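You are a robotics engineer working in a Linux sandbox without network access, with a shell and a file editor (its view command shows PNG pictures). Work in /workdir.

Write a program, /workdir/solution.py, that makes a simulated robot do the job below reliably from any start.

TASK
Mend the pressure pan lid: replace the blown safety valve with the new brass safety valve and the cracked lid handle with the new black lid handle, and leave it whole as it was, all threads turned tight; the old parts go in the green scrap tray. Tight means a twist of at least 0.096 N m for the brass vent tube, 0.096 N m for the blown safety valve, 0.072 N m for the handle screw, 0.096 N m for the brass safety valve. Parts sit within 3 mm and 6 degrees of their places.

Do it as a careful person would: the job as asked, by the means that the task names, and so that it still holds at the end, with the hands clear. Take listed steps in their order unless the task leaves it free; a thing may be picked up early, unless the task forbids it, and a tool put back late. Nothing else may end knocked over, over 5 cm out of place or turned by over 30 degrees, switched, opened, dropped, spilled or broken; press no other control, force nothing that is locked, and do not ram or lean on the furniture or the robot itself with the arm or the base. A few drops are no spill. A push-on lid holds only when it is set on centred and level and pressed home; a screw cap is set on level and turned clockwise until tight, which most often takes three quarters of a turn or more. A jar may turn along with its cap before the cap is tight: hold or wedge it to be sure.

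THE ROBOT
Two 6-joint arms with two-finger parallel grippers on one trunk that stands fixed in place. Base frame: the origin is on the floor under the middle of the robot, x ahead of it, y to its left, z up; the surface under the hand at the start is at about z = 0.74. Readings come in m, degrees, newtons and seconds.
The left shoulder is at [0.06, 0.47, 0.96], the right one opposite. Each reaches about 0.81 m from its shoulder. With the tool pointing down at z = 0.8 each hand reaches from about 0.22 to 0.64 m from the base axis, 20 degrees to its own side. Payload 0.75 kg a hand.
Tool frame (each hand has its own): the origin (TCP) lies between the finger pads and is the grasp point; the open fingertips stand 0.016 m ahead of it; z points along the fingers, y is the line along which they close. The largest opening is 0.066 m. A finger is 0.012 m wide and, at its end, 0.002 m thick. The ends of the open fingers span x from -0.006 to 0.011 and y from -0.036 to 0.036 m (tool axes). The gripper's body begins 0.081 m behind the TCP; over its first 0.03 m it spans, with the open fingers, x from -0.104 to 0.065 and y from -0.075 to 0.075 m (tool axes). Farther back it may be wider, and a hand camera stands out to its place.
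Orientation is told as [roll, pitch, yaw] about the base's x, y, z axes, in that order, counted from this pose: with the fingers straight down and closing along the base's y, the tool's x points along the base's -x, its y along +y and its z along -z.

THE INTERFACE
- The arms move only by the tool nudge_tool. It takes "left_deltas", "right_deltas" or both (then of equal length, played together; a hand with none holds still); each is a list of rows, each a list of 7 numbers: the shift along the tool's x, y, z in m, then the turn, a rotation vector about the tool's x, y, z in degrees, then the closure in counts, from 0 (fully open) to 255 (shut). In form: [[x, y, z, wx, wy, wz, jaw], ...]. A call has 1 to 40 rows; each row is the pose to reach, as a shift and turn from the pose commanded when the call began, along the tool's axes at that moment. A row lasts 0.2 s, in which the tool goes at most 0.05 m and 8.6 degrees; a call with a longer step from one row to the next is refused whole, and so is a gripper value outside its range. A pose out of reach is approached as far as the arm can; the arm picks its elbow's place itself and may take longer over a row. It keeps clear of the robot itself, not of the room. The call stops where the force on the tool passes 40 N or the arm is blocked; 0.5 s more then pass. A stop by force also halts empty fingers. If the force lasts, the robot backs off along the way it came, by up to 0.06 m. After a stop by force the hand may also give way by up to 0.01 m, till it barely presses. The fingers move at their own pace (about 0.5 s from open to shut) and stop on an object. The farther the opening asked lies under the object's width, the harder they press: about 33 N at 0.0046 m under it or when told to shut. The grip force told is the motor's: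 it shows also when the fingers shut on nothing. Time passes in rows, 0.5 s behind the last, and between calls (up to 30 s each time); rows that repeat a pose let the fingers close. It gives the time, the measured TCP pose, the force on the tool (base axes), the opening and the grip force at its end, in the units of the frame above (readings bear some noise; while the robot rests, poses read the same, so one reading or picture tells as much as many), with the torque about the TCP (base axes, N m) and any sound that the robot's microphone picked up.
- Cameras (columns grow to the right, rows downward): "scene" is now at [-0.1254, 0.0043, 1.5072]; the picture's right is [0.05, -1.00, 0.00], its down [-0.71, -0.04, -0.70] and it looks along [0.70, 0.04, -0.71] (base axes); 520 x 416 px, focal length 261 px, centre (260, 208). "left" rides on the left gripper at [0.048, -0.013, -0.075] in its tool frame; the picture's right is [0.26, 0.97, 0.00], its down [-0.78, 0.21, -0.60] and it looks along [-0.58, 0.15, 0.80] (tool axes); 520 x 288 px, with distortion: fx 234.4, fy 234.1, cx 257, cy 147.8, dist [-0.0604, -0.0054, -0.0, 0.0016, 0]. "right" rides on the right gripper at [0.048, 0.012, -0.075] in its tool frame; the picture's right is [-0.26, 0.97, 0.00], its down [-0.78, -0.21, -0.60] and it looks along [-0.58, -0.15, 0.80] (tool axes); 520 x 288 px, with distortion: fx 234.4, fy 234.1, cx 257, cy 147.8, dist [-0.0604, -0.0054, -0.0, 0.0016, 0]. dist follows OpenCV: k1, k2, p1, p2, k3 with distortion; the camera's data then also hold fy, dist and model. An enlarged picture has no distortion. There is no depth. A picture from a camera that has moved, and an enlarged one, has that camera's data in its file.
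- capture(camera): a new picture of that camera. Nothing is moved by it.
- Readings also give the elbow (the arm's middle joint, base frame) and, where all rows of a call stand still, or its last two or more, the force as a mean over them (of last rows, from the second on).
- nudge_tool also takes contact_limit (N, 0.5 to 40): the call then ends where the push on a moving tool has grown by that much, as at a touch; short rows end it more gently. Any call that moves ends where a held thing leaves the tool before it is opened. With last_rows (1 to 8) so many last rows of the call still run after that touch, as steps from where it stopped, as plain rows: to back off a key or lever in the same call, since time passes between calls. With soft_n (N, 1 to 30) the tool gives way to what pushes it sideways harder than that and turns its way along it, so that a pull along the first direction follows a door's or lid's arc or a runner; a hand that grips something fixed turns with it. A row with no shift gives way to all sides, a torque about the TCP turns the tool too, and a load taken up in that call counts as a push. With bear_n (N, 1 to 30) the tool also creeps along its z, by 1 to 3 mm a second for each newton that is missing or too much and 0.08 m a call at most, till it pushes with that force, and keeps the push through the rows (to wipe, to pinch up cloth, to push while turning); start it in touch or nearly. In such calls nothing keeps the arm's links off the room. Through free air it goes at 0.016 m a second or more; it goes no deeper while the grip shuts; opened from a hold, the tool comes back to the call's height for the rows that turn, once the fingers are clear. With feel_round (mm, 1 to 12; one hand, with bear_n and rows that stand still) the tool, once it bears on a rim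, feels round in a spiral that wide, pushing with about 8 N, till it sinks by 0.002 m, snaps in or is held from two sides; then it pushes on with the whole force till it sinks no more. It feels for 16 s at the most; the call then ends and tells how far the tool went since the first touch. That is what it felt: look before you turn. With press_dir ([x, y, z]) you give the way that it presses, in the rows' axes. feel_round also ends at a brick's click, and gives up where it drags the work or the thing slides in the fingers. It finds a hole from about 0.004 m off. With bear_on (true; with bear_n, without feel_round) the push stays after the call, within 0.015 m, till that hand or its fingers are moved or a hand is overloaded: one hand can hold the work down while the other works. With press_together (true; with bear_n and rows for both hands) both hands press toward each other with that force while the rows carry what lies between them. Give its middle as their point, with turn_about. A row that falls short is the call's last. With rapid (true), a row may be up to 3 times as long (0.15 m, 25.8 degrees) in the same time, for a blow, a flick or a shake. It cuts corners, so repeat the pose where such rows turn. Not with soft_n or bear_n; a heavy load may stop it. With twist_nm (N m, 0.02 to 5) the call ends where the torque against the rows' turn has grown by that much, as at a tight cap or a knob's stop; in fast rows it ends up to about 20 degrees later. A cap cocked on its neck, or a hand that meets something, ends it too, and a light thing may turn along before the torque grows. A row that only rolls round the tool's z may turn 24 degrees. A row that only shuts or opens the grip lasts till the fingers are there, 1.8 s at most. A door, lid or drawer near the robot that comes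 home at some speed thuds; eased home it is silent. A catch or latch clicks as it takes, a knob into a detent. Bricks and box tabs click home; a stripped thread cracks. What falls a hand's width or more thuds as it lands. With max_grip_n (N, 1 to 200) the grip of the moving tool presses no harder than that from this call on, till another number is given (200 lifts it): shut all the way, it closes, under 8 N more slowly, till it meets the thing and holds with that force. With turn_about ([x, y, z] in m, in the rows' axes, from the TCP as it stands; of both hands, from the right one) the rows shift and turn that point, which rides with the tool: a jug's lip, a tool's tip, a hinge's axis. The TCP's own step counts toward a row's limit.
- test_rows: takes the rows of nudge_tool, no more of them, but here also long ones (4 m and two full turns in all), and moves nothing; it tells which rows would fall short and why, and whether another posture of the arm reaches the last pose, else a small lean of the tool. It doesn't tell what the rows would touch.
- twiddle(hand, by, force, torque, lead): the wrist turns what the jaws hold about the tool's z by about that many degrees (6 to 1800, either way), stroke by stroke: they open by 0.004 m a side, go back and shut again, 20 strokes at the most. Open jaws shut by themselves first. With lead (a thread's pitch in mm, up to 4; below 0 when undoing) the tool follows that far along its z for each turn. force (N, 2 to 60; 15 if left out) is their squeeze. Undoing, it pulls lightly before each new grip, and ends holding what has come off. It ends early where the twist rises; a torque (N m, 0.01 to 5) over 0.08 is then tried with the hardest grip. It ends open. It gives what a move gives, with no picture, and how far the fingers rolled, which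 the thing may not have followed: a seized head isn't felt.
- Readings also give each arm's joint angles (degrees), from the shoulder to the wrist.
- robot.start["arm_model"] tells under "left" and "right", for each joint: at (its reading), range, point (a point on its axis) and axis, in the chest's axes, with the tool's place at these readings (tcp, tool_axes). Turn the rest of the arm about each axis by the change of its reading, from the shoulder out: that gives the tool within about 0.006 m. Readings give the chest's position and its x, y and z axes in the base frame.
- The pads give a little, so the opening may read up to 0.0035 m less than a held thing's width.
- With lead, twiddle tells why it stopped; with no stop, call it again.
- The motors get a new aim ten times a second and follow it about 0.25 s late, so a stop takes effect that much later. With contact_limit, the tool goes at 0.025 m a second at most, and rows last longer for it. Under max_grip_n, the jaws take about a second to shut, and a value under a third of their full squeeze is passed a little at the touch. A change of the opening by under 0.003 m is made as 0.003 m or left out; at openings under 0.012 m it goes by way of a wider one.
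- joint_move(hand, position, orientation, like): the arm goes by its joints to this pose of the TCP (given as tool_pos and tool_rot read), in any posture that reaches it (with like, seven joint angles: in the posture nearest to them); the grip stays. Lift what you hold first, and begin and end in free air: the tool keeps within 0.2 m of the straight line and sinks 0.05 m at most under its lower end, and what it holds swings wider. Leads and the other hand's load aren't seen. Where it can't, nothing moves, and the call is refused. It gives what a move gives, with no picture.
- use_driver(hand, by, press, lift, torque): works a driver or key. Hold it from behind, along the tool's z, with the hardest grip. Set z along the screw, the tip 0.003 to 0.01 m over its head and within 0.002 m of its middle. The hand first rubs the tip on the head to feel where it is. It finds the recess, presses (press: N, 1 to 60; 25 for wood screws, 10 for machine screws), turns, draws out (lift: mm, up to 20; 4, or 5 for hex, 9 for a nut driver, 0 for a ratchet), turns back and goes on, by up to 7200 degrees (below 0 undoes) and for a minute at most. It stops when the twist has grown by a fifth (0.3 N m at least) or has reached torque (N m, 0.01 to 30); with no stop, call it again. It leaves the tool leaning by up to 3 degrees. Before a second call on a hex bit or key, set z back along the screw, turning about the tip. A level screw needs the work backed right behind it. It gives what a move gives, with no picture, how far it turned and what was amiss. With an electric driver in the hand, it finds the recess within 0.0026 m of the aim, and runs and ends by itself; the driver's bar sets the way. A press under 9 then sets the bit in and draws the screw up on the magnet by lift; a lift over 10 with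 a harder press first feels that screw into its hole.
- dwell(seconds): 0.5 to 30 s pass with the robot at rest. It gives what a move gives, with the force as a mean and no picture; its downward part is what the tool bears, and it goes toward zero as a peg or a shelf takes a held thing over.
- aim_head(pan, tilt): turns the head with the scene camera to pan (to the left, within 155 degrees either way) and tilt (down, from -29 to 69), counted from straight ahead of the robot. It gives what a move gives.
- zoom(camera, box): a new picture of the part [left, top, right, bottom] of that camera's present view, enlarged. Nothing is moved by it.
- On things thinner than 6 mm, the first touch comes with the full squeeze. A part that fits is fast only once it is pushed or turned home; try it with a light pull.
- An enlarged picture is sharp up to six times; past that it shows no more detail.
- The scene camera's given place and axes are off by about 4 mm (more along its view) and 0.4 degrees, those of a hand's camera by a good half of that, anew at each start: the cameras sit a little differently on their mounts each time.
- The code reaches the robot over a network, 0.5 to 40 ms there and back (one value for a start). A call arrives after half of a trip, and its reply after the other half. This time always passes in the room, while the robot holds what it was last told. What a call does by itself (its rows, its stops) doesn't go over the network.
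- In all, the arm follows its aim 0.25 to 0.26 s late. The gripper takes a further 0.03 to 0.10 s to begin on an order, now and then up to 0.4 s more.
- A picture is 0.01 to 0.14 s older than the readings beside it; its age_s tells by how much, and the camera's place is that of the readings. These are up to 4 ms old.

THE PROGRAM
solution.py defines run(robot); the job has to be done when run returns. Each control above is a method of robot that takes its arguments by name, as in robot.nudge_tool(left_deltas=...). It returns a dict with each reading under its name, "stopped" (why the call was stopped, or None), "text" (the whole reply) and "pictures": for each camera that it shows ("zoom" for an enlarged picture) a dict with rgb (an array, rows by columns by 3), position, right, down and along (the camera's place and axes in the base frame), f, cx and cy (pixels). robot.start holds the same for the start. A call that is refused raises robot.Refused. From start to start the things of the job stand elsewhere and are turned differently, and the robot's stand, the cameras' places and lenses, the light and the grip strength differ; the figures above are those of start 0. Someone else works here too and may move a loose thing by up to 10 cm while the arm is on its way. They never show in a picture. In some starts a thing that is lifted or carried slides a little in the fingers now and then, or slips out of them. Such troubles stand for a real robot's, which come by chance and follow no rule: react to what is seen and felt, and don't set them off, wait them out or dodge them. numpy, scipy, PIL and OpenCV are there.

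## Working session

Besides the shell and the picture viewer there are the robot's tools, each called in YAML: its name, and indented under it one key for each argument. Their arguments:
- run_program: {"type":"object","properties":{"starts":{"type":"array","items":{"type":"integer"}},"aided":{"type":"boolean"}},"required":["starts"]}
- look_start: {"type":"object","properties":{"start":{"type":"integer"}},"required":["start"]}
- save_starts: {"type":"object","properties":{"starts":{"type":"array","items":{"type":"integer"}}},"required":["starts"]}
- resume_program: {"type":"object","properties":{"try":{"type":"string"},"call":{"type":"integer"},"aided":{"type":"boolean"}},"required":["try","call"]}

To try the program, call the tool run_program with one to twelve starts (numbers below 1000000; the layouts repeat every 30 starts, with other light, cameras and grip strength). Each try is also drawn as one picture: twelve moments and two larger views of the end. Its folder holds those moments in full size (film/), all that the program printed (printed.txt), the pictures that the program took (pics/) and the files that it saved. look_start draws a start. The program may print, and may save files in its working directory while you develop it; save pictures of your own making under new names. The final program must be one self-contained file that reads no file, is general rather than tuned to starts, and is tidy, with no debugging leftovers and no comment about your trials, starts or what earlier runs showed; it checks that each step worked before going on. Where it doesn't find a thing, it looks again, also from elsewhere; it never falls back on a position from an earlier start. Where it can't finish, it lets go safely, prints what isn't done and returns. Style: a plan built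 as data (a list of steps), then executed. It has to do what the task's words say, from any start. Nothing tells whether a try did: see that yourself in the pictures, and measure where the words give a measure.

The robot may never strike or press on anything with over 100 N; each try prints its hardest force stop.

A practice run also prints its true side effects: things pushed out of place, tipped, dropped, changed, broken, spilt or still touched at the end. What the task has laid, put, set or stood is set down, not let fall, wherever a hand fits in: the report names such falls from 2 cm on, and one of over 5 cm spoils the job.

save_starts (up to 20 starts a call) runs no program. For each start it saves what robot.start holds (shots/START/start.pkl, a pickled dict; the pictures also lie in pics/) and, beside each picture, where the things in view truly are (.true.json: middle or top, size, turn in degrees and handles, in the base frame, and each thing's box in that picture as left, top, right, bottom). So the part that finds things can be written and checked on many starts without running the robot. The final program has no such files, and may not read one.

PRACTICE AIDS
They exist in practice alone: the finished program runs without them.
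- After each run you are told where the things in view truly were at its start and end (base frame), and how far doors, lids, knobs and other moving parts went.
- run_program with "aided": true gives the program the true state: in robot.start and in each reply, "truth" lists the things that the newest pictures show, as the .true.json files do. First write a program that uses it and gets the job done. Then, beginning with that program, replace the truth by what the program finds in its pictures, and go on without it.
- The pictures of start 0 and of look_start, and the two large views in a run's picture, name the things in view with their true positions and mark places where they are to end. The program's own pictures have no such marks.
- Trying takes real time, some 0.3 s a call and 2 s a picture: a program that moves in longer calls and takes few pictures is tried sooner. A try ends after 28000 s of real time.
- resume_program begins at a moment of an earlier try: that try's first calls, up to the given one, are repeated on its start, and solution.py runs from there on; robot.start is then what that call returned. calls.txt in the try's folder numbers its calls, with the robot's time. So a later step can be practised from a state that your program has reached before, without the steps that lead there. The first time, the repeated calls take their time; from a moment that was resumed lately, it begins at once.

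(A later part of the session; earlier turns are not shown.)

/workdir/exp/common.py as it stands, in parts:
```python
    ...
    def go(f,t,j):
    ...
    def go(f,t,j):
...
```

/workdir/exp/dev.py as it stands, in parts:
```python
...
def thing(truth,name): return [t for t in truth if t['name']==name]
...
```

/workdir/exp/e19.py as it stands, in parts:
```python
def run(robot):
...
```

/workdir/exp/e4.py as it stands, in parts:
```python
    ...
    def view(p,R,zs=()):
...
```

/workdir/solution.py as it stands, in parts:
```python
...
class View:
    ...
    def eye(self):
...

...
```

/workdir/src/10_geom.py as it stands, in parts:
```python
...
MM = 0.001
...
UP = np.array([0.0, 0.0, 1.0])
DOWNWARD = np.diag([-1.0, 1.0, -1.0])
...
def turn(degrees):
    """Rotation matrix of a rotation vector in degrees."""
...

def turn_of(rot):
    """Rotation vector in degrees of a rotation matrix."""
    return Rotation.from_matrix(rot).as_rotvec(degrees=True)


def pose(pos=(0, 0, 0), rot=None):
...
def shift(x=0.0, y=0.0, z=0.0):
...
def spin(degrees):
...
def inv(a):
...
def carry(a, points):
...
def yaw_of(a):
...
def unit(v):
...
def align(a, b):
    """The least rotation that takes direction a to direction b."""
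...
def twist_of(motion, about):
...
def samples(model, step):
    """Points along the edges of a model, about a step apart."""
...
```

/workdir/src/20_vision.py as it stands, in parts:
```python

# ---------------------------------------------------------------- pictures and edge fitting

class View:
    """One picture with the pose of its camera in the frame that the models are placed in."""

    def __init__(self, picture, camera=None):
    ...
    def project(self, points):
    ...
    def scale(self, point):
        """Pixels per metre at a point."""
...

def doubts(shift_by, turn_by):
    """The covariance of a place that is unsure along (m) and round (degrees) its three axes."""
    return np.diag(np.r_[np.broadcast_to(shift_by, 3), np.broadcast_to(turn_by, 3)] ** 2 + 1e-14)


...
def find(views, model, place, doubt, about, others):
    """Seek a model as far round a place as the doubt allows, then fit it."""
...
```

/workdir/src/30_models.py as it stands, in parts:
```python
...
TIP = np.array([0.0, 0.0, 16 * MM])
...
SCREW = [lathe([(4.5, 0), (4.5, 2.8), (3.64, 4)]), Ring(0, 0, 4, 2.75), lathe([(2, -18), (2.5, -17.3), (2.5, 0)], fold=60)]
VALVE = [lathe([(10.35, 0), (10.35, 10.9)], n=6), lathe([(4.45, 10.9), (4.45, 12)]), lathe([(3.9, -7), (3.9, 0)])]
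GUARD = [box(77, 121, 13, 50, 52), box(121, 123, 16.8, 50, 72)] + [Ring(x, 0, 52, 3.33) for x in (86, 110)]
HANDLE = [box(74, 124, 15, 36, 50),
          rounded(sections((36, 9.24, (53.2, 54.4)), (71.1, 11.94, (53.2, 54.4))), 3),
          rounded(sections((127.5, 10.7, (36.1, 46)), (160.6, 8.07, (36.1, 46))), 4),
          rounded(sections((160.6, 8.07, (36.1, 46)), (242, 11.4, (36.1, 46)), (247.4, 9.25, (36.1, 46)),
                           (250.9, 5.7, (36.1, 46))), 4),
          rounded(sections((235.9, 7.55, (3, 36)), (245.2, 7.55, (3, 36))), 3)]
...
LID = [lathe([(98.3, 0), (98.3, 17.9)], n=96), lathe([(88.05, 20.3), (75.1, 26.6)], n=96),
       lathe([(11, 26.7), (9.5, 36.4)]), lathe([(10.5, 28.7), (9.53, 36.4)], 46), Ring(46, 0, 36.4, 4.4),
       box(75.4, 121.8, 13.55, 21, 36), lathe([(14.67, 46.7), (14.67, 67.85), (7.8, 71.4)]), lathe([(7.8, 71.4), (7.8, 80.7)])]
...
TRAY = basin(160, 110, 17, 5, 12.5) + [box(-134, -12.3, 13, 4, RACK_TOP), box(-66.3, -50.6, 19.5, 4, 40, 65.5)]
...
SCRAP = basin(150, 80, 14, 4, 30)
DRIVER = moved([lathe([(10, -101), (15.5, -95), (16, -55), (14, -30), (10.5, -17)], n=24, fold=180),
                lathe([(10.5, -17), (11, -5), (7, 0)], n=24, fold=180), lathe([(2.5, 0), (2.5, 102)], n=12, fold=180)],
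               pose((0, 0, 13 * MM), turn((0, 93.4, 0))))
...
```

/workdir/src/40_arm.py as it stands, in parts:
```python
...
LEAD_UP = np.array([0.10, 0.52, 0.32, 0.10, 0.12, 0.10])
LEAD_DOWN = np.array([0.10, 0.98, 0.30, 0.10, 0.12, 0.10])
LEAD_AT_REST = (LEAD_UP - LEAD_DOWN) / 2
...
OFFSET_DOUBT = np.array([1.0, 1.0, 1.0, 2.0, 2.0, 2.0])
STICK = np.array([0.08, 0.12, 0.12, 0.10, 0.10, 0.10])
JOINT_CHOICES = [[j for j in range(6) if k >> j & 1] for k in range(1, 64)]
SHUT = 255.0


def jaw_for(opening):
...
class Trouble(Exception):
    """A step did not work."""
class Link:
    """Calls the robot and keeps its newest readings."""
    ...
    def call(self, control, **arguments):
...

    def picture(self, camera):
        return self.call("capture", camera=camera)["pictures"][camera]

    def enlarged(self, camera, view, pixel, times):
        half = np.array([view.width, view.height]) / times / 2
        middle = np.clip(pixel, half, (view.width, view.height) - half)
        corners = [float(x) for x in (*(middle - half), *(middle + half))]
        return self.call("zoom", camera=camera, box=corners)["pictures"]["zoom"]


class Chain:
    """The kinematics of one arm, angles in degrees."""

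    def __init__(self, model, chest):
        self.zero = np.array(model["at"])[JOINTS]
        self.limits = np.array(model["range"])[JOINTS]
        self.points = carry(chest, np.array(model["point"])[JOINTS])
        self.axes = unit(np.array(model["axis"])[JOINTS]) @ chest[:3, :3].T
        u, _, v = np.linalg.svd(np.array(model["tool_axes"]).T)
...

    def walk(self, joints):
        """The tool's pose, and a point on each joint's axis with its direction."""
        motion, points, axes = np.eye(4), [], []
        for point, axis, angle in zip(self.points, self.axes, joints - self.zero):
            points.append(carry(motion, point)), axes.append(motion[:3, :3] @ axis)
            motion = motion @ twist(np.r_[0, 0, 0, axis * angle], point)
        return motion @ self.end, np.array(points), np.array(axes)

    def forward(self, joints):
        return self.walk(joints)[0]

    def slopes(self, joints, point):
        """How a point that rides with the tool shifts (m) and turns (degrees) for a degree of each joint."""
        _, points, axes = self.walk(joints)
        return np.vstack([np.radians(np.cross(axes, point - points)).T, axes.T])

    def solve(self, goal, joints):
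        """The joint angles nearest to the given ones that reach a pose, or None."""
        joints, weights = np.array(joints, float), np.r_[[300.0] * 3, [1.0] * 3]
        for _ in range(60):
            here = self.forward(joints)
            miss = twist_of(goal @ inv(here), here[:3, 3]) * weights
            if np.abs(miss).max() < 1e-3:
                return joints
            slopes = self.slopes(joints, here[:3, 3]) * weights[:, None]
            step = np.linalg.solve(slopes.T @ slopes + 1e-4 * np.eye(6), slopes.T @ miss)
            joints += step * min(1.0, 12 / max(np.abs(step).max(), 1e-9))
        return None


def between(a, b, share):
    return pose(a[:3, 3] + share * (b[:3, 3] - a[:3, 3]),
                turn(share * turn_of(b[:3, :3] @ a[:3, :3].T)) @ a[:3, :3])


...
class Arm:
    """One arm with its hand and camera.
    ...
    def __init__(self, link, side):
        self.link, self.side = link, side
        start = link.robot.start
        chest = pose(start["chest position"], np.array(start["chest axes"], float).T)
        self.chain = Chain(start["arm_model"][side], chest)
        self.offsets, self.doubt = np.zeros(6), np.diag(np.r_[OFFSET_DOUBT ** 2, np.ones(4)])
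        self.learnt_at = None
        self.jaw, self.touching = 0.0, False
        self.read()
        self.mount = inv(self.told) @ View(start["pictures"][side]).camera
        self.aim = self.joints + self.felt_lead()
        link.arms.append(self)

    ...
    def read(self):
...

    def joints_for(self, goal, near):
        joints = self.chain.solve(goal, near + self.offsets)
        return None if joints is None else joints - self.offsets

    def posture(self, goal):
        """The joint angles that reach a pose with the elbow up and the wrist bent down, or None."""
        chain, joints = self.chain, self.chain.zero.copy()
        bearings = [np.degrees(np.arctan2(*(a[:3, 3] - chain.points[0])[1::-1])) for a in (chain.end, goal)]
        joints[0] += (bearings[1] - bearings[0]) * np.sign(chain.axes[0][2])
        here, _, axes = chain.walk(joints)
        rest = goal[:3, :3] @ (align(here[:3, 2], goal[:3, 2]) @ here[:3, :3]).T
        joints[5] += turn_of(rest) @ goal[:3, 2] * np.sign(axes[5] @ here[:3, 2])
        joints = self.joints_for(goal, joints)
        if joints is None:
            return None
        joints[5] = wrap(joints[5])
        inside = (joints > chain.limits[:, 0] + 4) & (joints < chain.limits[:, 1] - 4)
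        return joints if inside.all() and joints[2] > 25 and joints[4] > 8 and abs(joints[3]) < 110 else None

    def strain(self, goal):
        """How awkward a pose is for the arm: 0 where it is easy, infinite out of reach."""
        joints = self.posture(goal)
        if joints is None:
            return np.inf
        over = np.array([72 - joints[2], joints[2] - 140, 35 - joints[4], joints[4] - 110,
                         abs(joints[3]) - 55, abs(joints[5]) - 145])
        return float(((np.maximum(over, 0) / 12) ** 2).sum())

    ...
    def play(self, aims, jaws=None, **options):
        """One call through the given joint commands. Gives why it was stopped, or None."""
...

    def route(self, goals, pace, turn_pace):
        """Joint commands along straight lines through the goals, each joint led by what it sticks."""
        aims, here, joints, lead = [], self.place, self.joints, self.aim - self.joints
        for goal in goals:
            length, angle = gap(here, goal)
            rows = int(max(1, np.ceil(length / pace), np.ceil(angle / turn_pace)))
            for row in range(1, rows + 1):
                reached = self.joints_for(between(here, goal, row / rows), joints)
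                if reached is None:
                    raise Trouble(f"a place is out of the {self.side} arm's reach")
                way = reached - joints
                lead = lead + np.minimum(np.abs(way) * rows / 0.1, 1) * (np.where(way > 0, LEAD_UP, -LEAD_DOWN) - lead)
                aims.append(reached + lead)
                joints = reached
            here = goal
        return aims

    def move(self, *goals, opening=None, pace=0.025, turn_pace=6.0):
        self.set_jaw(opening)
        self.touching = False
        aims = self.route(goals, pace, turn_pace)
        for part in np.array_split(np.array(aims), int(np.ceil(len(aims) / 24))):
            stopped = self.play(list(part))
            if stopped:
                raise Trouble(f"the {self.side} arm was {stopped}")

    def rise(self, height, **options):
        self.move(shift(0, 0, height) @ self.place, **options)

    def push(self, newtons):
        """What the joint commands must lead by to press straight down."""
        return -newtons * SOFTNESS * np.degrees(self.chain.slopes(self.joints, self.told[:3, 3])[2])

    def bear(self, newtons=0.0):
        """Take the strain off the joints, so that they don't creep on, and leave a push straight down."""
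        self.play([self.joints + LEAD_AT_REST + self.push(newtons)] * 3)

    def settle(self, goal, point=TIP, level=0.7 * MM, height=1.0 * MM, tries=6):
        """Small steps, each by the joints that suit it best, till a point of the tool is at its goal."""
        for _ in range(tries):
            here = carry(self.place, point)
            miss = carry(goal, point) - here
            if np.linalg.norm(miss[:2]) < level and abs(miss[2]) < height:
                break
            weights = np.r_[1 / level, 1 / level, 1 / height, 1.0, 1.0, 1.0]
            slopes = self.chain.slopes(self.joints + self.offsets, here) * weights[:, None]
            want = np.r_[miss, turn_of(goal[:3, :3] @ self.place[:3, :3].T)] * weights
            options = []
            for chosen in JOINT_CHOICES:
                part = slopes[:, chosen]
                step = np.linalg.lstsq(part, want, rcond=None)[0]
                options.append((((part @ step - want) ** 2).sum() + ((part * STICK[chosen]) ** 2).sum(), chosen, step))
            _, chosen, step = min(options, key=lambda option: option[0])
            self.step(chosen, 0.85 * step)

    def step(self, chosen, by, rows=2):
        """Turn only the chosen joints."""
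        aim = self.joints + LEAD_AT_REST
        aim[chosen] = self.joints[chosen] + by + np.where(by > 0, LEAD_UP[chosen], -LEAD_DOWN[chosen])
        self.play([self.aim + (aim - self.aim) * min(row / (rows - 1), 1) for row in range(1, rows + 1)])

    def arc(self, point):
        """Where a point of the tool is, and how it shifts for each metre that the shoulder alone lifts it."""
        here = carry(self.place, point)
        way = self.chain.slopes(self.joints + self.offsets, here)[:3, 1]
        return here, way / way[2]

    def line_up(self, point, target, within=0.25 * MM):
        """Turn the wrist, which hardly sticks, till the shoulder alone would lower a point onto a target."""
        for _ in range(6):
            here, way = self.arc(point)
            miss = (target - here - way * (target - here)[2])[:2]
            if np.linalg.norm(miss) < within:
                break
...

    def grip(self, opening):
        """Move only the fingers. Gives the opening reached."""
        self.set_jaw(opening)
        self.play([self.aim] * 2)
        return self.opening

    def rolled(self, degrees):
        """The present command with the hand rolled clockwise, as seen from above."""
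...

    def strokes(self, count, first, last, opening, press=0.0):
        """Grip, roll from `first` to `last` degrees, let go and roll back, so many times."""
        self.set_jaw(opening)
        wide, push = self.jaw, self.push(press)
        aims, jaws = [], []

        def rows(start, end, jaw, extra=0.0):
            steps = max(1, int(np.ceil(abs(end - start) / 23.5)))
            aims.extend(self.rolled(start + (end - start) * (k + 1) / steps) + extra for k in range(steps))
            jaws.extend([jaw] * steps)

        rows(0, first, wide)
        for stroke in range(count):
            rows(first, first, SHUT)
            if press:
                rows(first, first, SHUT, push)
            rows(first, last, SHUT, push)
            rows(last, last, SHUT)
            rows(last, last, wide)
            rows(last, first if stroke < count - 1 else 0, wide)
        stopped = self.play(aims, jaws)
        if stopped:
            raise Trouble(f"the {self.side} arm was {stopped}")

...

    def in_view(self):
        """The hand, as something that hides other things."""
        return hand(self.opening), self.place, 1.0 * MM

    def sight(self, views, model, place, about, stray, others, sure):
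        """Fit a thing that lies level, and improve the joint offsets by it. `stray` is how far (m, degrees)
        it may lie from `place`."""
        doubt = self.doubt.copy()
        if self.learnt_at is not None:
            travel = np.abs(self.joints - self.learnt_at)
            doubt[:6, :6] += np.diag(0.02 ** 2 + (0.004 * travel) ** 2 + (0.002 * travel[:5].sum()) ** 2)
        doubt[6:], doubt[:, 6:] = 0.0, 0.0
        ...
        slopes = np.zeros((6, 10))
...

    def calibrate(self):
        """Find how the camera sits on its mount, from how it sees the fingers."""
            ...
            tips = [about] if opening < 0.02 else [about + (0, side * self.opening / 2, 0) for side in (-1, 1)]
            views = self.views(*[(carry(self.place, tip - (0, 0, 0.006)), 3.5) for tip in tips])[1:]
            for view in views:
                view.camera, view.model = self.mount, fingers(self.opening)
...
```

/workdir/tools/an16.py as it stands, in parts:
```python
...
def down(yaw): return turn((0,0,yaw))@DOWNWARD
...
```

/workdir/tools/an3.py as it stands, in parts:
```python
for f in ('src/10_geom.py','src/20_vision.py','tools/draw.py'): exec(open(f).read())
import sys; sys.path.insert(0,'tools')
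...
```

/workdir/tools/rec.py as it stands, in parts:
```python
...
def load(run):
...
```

```bash
cd /workdir && cp -r src src_old && python3 - <<'E'
import re
s=open('src/40_arm.py').read()

# Link.picture
a=s.index("    def picture(self, camera):"); b=s.index("class Chain:")
s=s[:a]+'''    def picture(self, camera):
        return self.call("capture", camera=camera)["pictures"][camera]

    def enlarged(self, camera, lens, point, span):
        """A picture that is about `span` high at a point. `lens` is the camera's whole view."""
        times = min(lens.height / (span * lens.scale(point)), 6.0)
        if times < 1.1:
            return self.picture(camera)
        half = np.array([lens.width, lens.height]) / times / 2
        middle = np.clip(lens.project(point), half, (lens.width, lens.height) - half)
        corners = [float(x) for x in (*(middle - half), *(middle + half))]
        return self.call("zoom", camera=camera, box=corners)["pictures"]["zoom"]


'''+s[b:]

# faster kinematics
a=s.index("    def walk(self, joints):"); b=s.index("def between(")
s=s[:a]+'''    def walk(self, joints):
        """The tool's pose, and a point on each joint's axis with its direction."""
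        motion, points, axes = np.eye(4), [], []
        for point, axis, angle in zip(self.points, self.axes, joints - self.zero):
            points.append(carry(motion, point)), axes.append(motion[:3, :3] @ axis)
            rot = turn(axis * angle)
            motion = motion @ pose(point - rot @ point, rot)
        return motion @ self.end, np.array(points), np.array(axes)

    def forward(self, joints):
        return self.walk(joints)[0]

    def slopes(self, joints, point):
        """How a point that rides with the tool shifts (m) and turns (degrees) for a degree of each joint."""
        _, points, axes = self.walk(joints)
        return np.vstack([np.radians(np.cross(axes, point - points)).T, axes.T])

    def solve(self, goal, joints):
        """The joint angles nearest to the given ones that reach a pose, or None."""
        joints, weights = np.array(joints, float), np.array([300.0] * 3 + [1.0] * 3)
        for _ in range(25):
            here = self.forward(joints)
            miss = twist_of(goal @ inv(here), here[:3, 3]) * weights
            if np.abs(miss).max() < 2e-3:
                return joints
            slopes = self.slopes(joints, here[:3, 3]) * weights[:, None]
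            step = np.linalg.solve(slopes.T @ slopes + 1e-4 * np.eye(6), slopes.T @ miss)
            joints += step * min(1.0, 20 / max(np.abs(step).max(), 1e-9))
        return None


'''+s[b:]

s=s.replace('''        self.mount = inv(self.told) @ View(start["pictures"][side]).camera
''','''        self.lens = View(start["pictures"][side])
        self.mount = inv(self.told) @ self.lens.camera
''')
s=s.replace('''    def joints_for(self, goal, near):''','''    def distance(self, points):
        """How far points lie from the shoulder, seen from above."""
        return np.linalg.norm((points - self.chain.points[0])[..., :2], axis=-1)

    def joints_for(self, goal, near):''')
s=s.replace('''        chain, joints = self.chain, self.chain.zero.copy()
''','''        chain, joints = self.chain, self.chain.zero.copy()
        if self.distance(carry(goal, WRIST)) > 0.62:
            return None
''')
s=s.replace('''        return float(((np.maximum(over, 0) / 12) ** 2).sum())''','''        return float(((np.maximum(over, 0) / 12) ** 2).sum() + (joints[5] / 250) ** 2)''')
s=s.replace("SHUT = 255.0\n","SHUT = 255.0\nWRIST = np.array([0.0, 0.0, -0.19])\n")

a=s.index("    def rise(self"); b=s.index("    def push(self")
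s=s[:a]+s[b:]

a=s.index("    def bear(self"); b=s.index("    def grip(self")
s=s[:a]+'''    def bear(self, newtons=0.0):
        """Take the strain off the joints, so that they don't creep on, and leave a push straight down."""
        self.touching = newtons > 0
        self.play([self.joints + LEAD_AT_REST + self.push(newtons)] * 3)

    def step(self, chosen, by, rows=1):
        """Turn only the chosen joints."""
        aim, way = self.joints + LEAD_AT_REST, np.zeros(6)
        aim[chosen] = self.joints[chosen] + np.where(by > 0, LEAD_UP[chosen], -LEAD_DOWN[chosen])
        way[chosen] = by
        self.run([aim + way * min(row / rows, 1) for row in range(rows + 2)])

    def slopes(self, point):
        return self.chain.slopes(self.joints + self.offsets, carry(self.place, point))

    def miss(self, goal, point):
        """The shift and turn, in the base frame, that would take a point of the tool to its goal."""
        return twist_of(goal @ inv(self.place), carry(self.place, point))

    def settle(self, goal, point=TIP, within=1.2 * MM):
        """Small steps, each by the joints that suit it best, till the tool is near its goal."""
        self.touching = False
        weights = np.array([1 / within] * 3 + [1.5] * 3)
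        for _ in range(4):
            want, slopes = self.miss(goal, point) * weights, self.slopes(point) * weights[:, None]
            if np.abs(want).max() < 1:
                break
            options = []
            for chosen in JOINT_CHOICES:
                part = slopes[:, chosen]
                step = np.linalg.lstsq(part, want, rcond=None)[0]
                options.append((((part @ step - want) ** 2).sum() + ((part * STICK[chosen]) ** 2).sum(), chosen, step))
            _, chosen, step = min(options, key=lambda option: option[0])
            self.step(chosen, 0.9 * step)

    def line_up(self, goal, point=TIP, sinking=False, within=0.25 * MM):
        """Turn the wrist, which hardly sticks, till a point of the tool is right over its goal, or till
        `sink` would take it there."""
        self.touching = False
        weights = np.array([1 / within, 1 / within, 2.5])
        for _ in range(5):
            miss, slopes = self.miss(goal, point), self.slopes(point)
            way = slopes[:, 1] / slopes[2, 1] if sinking else np.eye(6)[2]
            miss = (miss - way * miss[2])[[0, 1, 5]] * weights
            slopes = (slopes - np.outer(way, slopes[2]))[[0, 1, 5], 3:] * weights[:, None]
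            if np.abs(miss).max() < 1:
                break
            by = np.linalg.solve(slopes.T @ slopes + 0.3 * np.eye(3), slopes.T @ miss)
            useful = np.abs(by) * np.linalg.norm(slopes, axis=0) > 0.4
            if useful.any():
                self.step(np.arange(3, 6)[useful], by[useful])

    def height(self, point=TIP):
        return carry(self.place, point)[2]

    def plumb(self, level, point=TIP):
        """Take a point straight up or down to a height, by the shoulder and the wrist alone."""
        way = level - self.height(point)
        self.touching = False
        by = np.linalg.lstsq(self.slopes(point)[:3, [1, 3, 4]], way * UP, rcond=0.05)[0]
        self.step([1, 3, 4], by, rows=1 + int(abs(way) / (3 * MM)))

    def sink(self, level, point=TIP, spare=2.5 * MM):
        """Lower a point to a height by the shoulder alone, pressing lightly on what stops it. Gives how
        far above that height it stays."""
        for extra in (0.0, spare):
            way = level - self.height(point)
            if way < -0.3 * MM:
                self.touching = True
                self.step([1], np.array([(way - extra) / self.slopes(point)[2, 1]]), rows=1 + int(-way / (2.5 * MM)))
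        return self.height(point) - level

'''+s[b:]

s=s.replace('''    def route(self, goals, pace, turn_pace):''','''    def run(self, aims, jaws=None):
        stopped = self.play(aims, jaws)
        if stopped:
            raise Trouble(f"the {self.side} arm stopped: {stopped}")

    def route(self, goals, pace, turn_pace):''')
s=s.replace('''            stopped = self.play(list(part))
            if stopped:
                raise Trouble(f"the {self.side} arm was {stopped}")
''','''            self.run(list(part))
''')

a=s.index("    def strokes(self"); b=s.index("    def in_view(self")
s=s[:a]+'''    def roll_rows(self, start, end, jaw, pace=23.5, push=0.0):
        steps = max(1, int(np.ceil(abs(end - start) / pace)))
        return [(self.rolled(start + (end - start) * (k + 1) / steps) + push, jaw) for k in range(steps)]

    def strokes(self, starts, end):
        """For each start: roll there with open fingers, grip, roll to `end` degrees and let go."""
        rows, angle = [], 0.0
        for start in starts:
            rows += self.roll_rows(angle, start, self.jaw) + self.roll_rows(start, start, SHUT)
            rows += self.roll_rows(start, end, SHUT) + self.roll_rows(end, end, SHUT) + self.roll_rows(end, end, self.jaw)
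            angle = end
        rows += self.roll_rows(angle, 0.0, self.jaw)
        for part in np.array_split(np.arange(len(rows)), int(np.ceil(len(rows) / 40))):
            self.run(*zip(*[rows[k] for k in part]))

    def roll(self, degrees, pace=23.5, **options):
        """Roll clockwise and stay. Gives why the roll was stopped, or None."""
        aims = [aim for aim, _ in self.roll_rows(0.0, degrees, self.jaw, pace)]
        return self.play(aims + aims[-1:], **options)

    # ------------------------------------------------------------ seeing

    def views(self, point, *spans):
        """Pictures that are about so high at a point."""
        self.lens.camera = self.place @ self.mount
        return [View(self.link.enlarged(self.side, self.lens, point, span), self.lens.camera) for span in spans]

'''+s[b:]
s=s.replace('''            views = self.views(*[(carry(self.place, tip - (0, 0, 0.006)), 3.5) for tip in tips])[1:]
''','''            views = [self.views(carry(self.place, tip - (0, 0, 0.006)), 0.034)[0] for tip in tips]
''')
open('src/40_arm.py','w').write(s)

g=open('src/10_geom.py').read()
g=g.replace('''    return Rotation.from_matrix(rot).as_rotvec(degrees=True)
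''','''    axis = np.array([rot[2, 1] - rot[1, 2], rot[0, 2] - rot[2, 0], rot[1, 0] - rot[0, 1]]) / 2
    sine, cosine = np.sqrt(axis @ axis), (np.trace(rot) - 1) / 2
    if sine < 1e-6 and cosine < 0:
        return Rotation.from_matrix(rot).as_rotvec(degrees=True)
    return axis * np.degrees(np.arctan2(sine, cosine) / sine if sine > 0 else 1.0)
''')
open('src/10_geom.py','w').write(g)
E
python3 - <<'E'
import glob,pickle,time
for f in sorted(glob.glob('/workdir/src/[1-4]*.py')): exec(open(f).read())
np.set_printoptions(precision=3,suppress=True,linewidth=200)
class R: start=pickle.load(open('/workdir/shots/0/start.pkl','rb'))
l=Link(R); a=Arm(l,'left'); print(a.chain.points, a.chain.axes, carry(inv(a.chain.end),a.chain.points[4]))
for d in (0.2,0.25,0.3,0.4,0.5,0.52,0.54,0.56,0.58,0.6,0.62):
    t=time.time(); g=pose((0.06+d*0.8,0.47-d*0.6,0.81),turn((0,0,-90))@DOWNWARD); print(d,a.posture(g),round(a.strain(g),2),round((time.time()-t)/2*1e3,1))
E
```

```text
[[0.06  0.47  0.912]
 [0.06  0.47  0.96 ]
 [0.14  0.369 1.237]
 [0.265 0.213 1.232]
 [0.328 0.135 1.229]
 [0.327 0.136 1.124]] [[ 0.     0.    -1.   ]
 [ 0.782  0.624  0.   ]
 [ 0.782  0.624  0.   ]
 [-0.624  0.781  0.028]
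 [ 0.782  0.624  0.001]
 [ 0.009 -0.013  1.   ]] [-0.  -0.  -0.2]
0.2 [ 36.871  -3.807 151.495  -0.06   32.348 -53.124] 1.01 3.6
0.25 [ 36.872   3.568 141.506  -0.056  34.961 -53.128] 0.06 3.5
0.3 [ 36.872  10.417 131.011  -0.051  38.607 -53.134] 0.05 2.9
0.4 [ 36.872  23.99  107.857  -0.043  48.188 -53.146] 0.05 2.4
0.5 [ 36.873  39.474  79.213  -0.036  61.348 -53.158] 0.05 2.4
0.52 [ 36.873  43.175  72.151  -0.035  64.71  -53.16 ] 0.05 2.5
0.54 [ 36.873  47.276  64.252  -0.034  68.507 -53.163] 0.46 2.5
0.56 [ 36.873  52.004  55.064  -0.033  72.967 -53.166] 2.04 2.4
0.58 [ 36.873  57.901  43.495  -0.033  78.639 -53.17 ] 5.69 2.9
0.6 None inf 3.4
0.62 None inf 12.0
```

```bash
cd /workdir && python3 - <<'E'
s=open('src/40_arm.py').read()
s=s.replace("WRIST = np.array([0.0, 0.0, -0.19])","WRIST = np.array([0.0, 0.0, -0.2])").replace("carry(goal, WRIST)) > 0.62","carry(goal, WRIST)) > 0.59")
a=s.index("    def sight(self"); b=s.index("    def calibrate(self")
s=s[:a]+'''    def sight(self, views, model, place, about, strays, others):
        """Fit a thing that lies level, and improve the joint offsets by it. Each of `strays` is a guess at
        how far (m, degrees) it may lie from `place`; the later ones serve where the first fits poorly."""
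        doubt = np.zeros((10, 10))
        doubt[:6, :6] = self.doubt
        if self.learnt_at is not None:
            travel = np.abs(self.joints - self.learnt_at)
            doubt[:6, :6] += np.diag(0.02 ** 2 + (0.004 * travel) ** 2 + (0.002 * travel[:5].sum()) ** 2)
        slopes = np.zeros((6, 10))
        slopes[:, :6] = -self.chain.slopes(self.joints + self.offsets, carry(place, about))
        slopes[:3, 6:9], slopes[5, 9] = np.eye(3), 1.0
        slopes = np.kron(np.eye(2), place[:3, :3].T) @ slopes
        priors = [doubt + np.diag([0.0] * 6 + [far, far, 0.4 * MM, turned]) ** 2 for far, turned in strays]
        spreads = [slopes @ prior @ slopes.T + doubts(0.2 * MM, 0.1) for prior in priors]
        seen, which = find_any(views, model, place, spreads, about, others)
        if seen.score < FAIR:
            return seen
        gain = priors[which] @ slopes.T @ np.linalg.inv(spreads[which])
        change = gain @ twist_of(inv(place) @ seen.place, about)
        self.doubt = (priors[which] - gain @ (spreads[which] - seen.doubt) @ gain.T)[:6, :6]
        before = self.place
        self.offsets, self.learnt_at = self.offsets + change[:6], self.joints
        for view in views:
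            view.camera = self.place @ self.mount
        found = self.place @ inv(before) @ seen.place
        level = spin(yaw_of(found))
        seen.place = pose(carry(found, about) - carry(level, about)) @ level
        return seen

'''+s[b:]
s=s.replace("np.zeros(6), np.diag(np.r_[OFFSET_DOUBT ** 2, np.ones(4)])","np.zeros(6), np.diag(OFFSET_DOUBT ** 2)")
open('src/40_arm.py','w').write(s)

v=open('src/20_vision.py').read()
v=v.replace('''def doubts(shift_by, turn_by):
    """The covariance of a place that is unsure along (m) and round (degrees) its three axes."""
    return np.diag(np.r_[np.broadcast_to(shift_by, 3), np.broadcast_to(turn_by, 3)] ** 2 + 1e-14)
''','''def doubts(shift_by, turn_by, axes=np.eye(3)):
    """The covariance of a place that is unsure along (m) and round (degrees) three axes."""
    both = np.kron(np.eye(2), axes)
    return both @ np.diag(np.r_[np.broadcast_to(shift_by, 3), np.broadcast_to(turn_by, 3)] ** 2 + 1e-12) @ both.T
''')
v=v.replace('''# ---------------------------------------------------------------- pictures and edge fitting
''','''# ---------------------------------------------------------------- pictures and edge fitting

GOOD, FAIR = 0.55, 0.35

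''')
v+='''

def find_any(views, model, place, guesses, about, others):
    """`find` with ever wider doubts, till the fit is good. Gives the best fit and which doubt led to it."""
    fits = []
    for doubt in guesses:
        fits.append(find(views, model, place, doubt, about, others))
        if fits[-1].score > GOOD:
            break
    which = int(np.argmax([seen.score - 0.04 * k for k, seen in enumerate(fits)]))
    return fits[which], which
'''
open('src/20_vision.py','w').write(v)
E
cat > src/50_things.py <<'E'


# ---------------------------------------------------------------- what is known of the things

Grip = namedtuple("Grip", "tool width cost")
Thread = namedtuple("Thread", "pitch length period opening press")


def grips(pinches, pads):
    """All ways to hold a thing, each as the tool's pose in the thing's frame. A pinch is a point, the line
    to close along, the width there and a cost; a pad is where that point lies on the fingers, and a cost."""
    for point, line, width, cost in pinches:
        for y in (unit(line), -unit(line)):
            for angle in np.arange(0, 360, 7.5):
                x = turn(y * angle) @ unit(np.cross(y, UP + (1e-6, 0, 0)))
                rot = np.array([x, y, np.cross(x, y)]).T
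                for across, deep, extra in pads:
                    tool = pose(np.array(point) * MM - rot @ (TIP + (across * MM, 0, -deep * MM)), rot)
                    yield Grip(tool, width * MM, cost + extra)


def round_about(point, angles, width, cost=0.0):
    return [(point, turn((0, 0, angle))[:, 0], width, cost) for angle in angles]


class Kind:
    """One sort of thing: where to look at it (`focus`, in pictures so high), the point that goes first into
    its seat (`foot`), how to hold it, and which of its sides can lie down."""

    def __init__(self, model, focus, spans, foot=(0, 0, 0), pinches=(), pads=(), downs=(), thread=None):
        self.model, self.spans, self.thread = model, spans, thread
        self.focus, self.foot = np.array(focus) * MM, np.array(foot) * MM
        self.grips = list(grips(pinches, pads))
        corners = np.vstack([part.points for part in model])
        self.size = np.ptp(corners, axis=0).max()
        self.points = samples(model, self.size / 16)
        faces, middle = ConvexHull(corners).equations[:, :3], (corners.min(0) + corners.max(0)) / 2
        self.rests = []
        for down in downs:
            tilt = pose(rot=align(faces[(faces @ unit(down)).argmax()], -UP))
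            self.rests.append(shift(*-carry(tilt, middle)[:2], -carry(tilt, corners)[:, 2].min()) @ tilt)


X, Y = np.eye(3)[:2]
SCREWS = Kind(SCREW, (0, 0, -4), (0.10, 0.036), (0, 0, -18), round_about((0, 0, 1.5), range(0, 180, 30), 9.0),
              [(2, 3.5, 0), (5, 3.5, 0.3), (2, 2, 0.6), (5, 2, 0.9)], [(1, 0, -0.1), UP], Thread(0.8 * MM, 4.8 * MM, None, 0.013, 4))
VALVES = Kind(VALVE, (0, 0, 3), (0.10, 0.04), (0, 0, -7),
              round_about((0, 0, 5.5), (30, 90, 150), 17.9) + round_about((0, 0, 5.5), (0, 60, 120), 20.7, 2.0),
              [(2, 6, 0), (4, 4, 0.4), (5, 2.5, 1.0)], [-UP, (0.866, 0.5, 0), UP], Thread(1.3 * MM, 4.0 * MM, 60, 0.028, 14))
GUARDS = Kind(GUARD, (105, 0, 54), (0.11, 0.055), (98, 0, 50),
              [((122, 0, 63), Y, 33.6, 0), ((100, 0, 51), Y, 26, 3), ((88, 0, 51), UP, 2, 3), ((122, 0, 64), X, 2, 3)],
              [(2.5, 6, 0), (4, 3, 1)], [-UP, X, Y, -Y, (-0.41, 0, 0.91)])
HANDLES = Kind(HANDLE, (112, 0, 48), (0.2, 0.075), (98, 0, 36),
               [((x, 0, z), line, width, cost) for x, z, wide, cost in ((112, 44, 30, 0), (140, 41, 27.4, 0.3), (175, 41, 25.3, 0.5))
                for line, width in ((Y, wide), (UP, 16))], [(3, 5.5, 0), (4, 3, 1)], [(-0.2, 0, -1), Y, -Y, UP])
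LIDS = Kind(LID, (85, 0, 45), (0.2, 0.06), pinches=[((95, 0, 40), Y, 30, 0)], pads=[(3, 10, 0), (3, 3, 1)])
TRAYS = Kind(TRAY, (-50, 0, 19), (0.2, 0.06))
SCRAPS = Kind(SCRAP, (0, 0, 15), (0.3,))
DRIVERS = Kind(DRIVER, (-50, 0, 15), (0.2,))


class Thing:
    """A thing and its `seat` on its `holder`: a tray, the lid, an arm or, without one, the table."""

    def __init__(self, name, kind, holder=None, seat=None, seen=True):
        self.name, self.kind, self.holder, self.seat = name, kind, holder, seat
        self.seen, self.lost = seen, False
        self.viewer, self.stray = None, None

    @property
    def place(self):
        return self.seat if self.holder is None else self.holder.place @ self.seat

    @property
    def focus(self):
        return carry(self.place, self.kind.focus)

    def put(self, holder, place):
        self.holder, self.seat = holder, place if holder is None else inv(holder.place) @ place


class Spot:
    """Where a thing is to go: any of some seats on a holder, `depth` deep in a hole."""

    def __init__(self, holder, seats, depth=0.0):
        self.holder, self.seats, self.depth = holder, seats, depth

    def place(self, seat):
        return seat if self.holder is None else self.holder.place @ seat


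class Lost(Trouble):
    """A thing is not where it was thought to be."""

    def __init__(self, thing):
        super().__init__(f"the {thing.name} is not where it was")
        thing.lost = True
E
sed -i '1i from collections import namedtuple' src/10_geom.py; head -8 src/10_geom.py
```

```text
from collections import namedtuple
from copy import copy

import cv2
import numpy as np
from scipy.spatial import ConvexHull
from scipy.spatial.transform import Rotation
```

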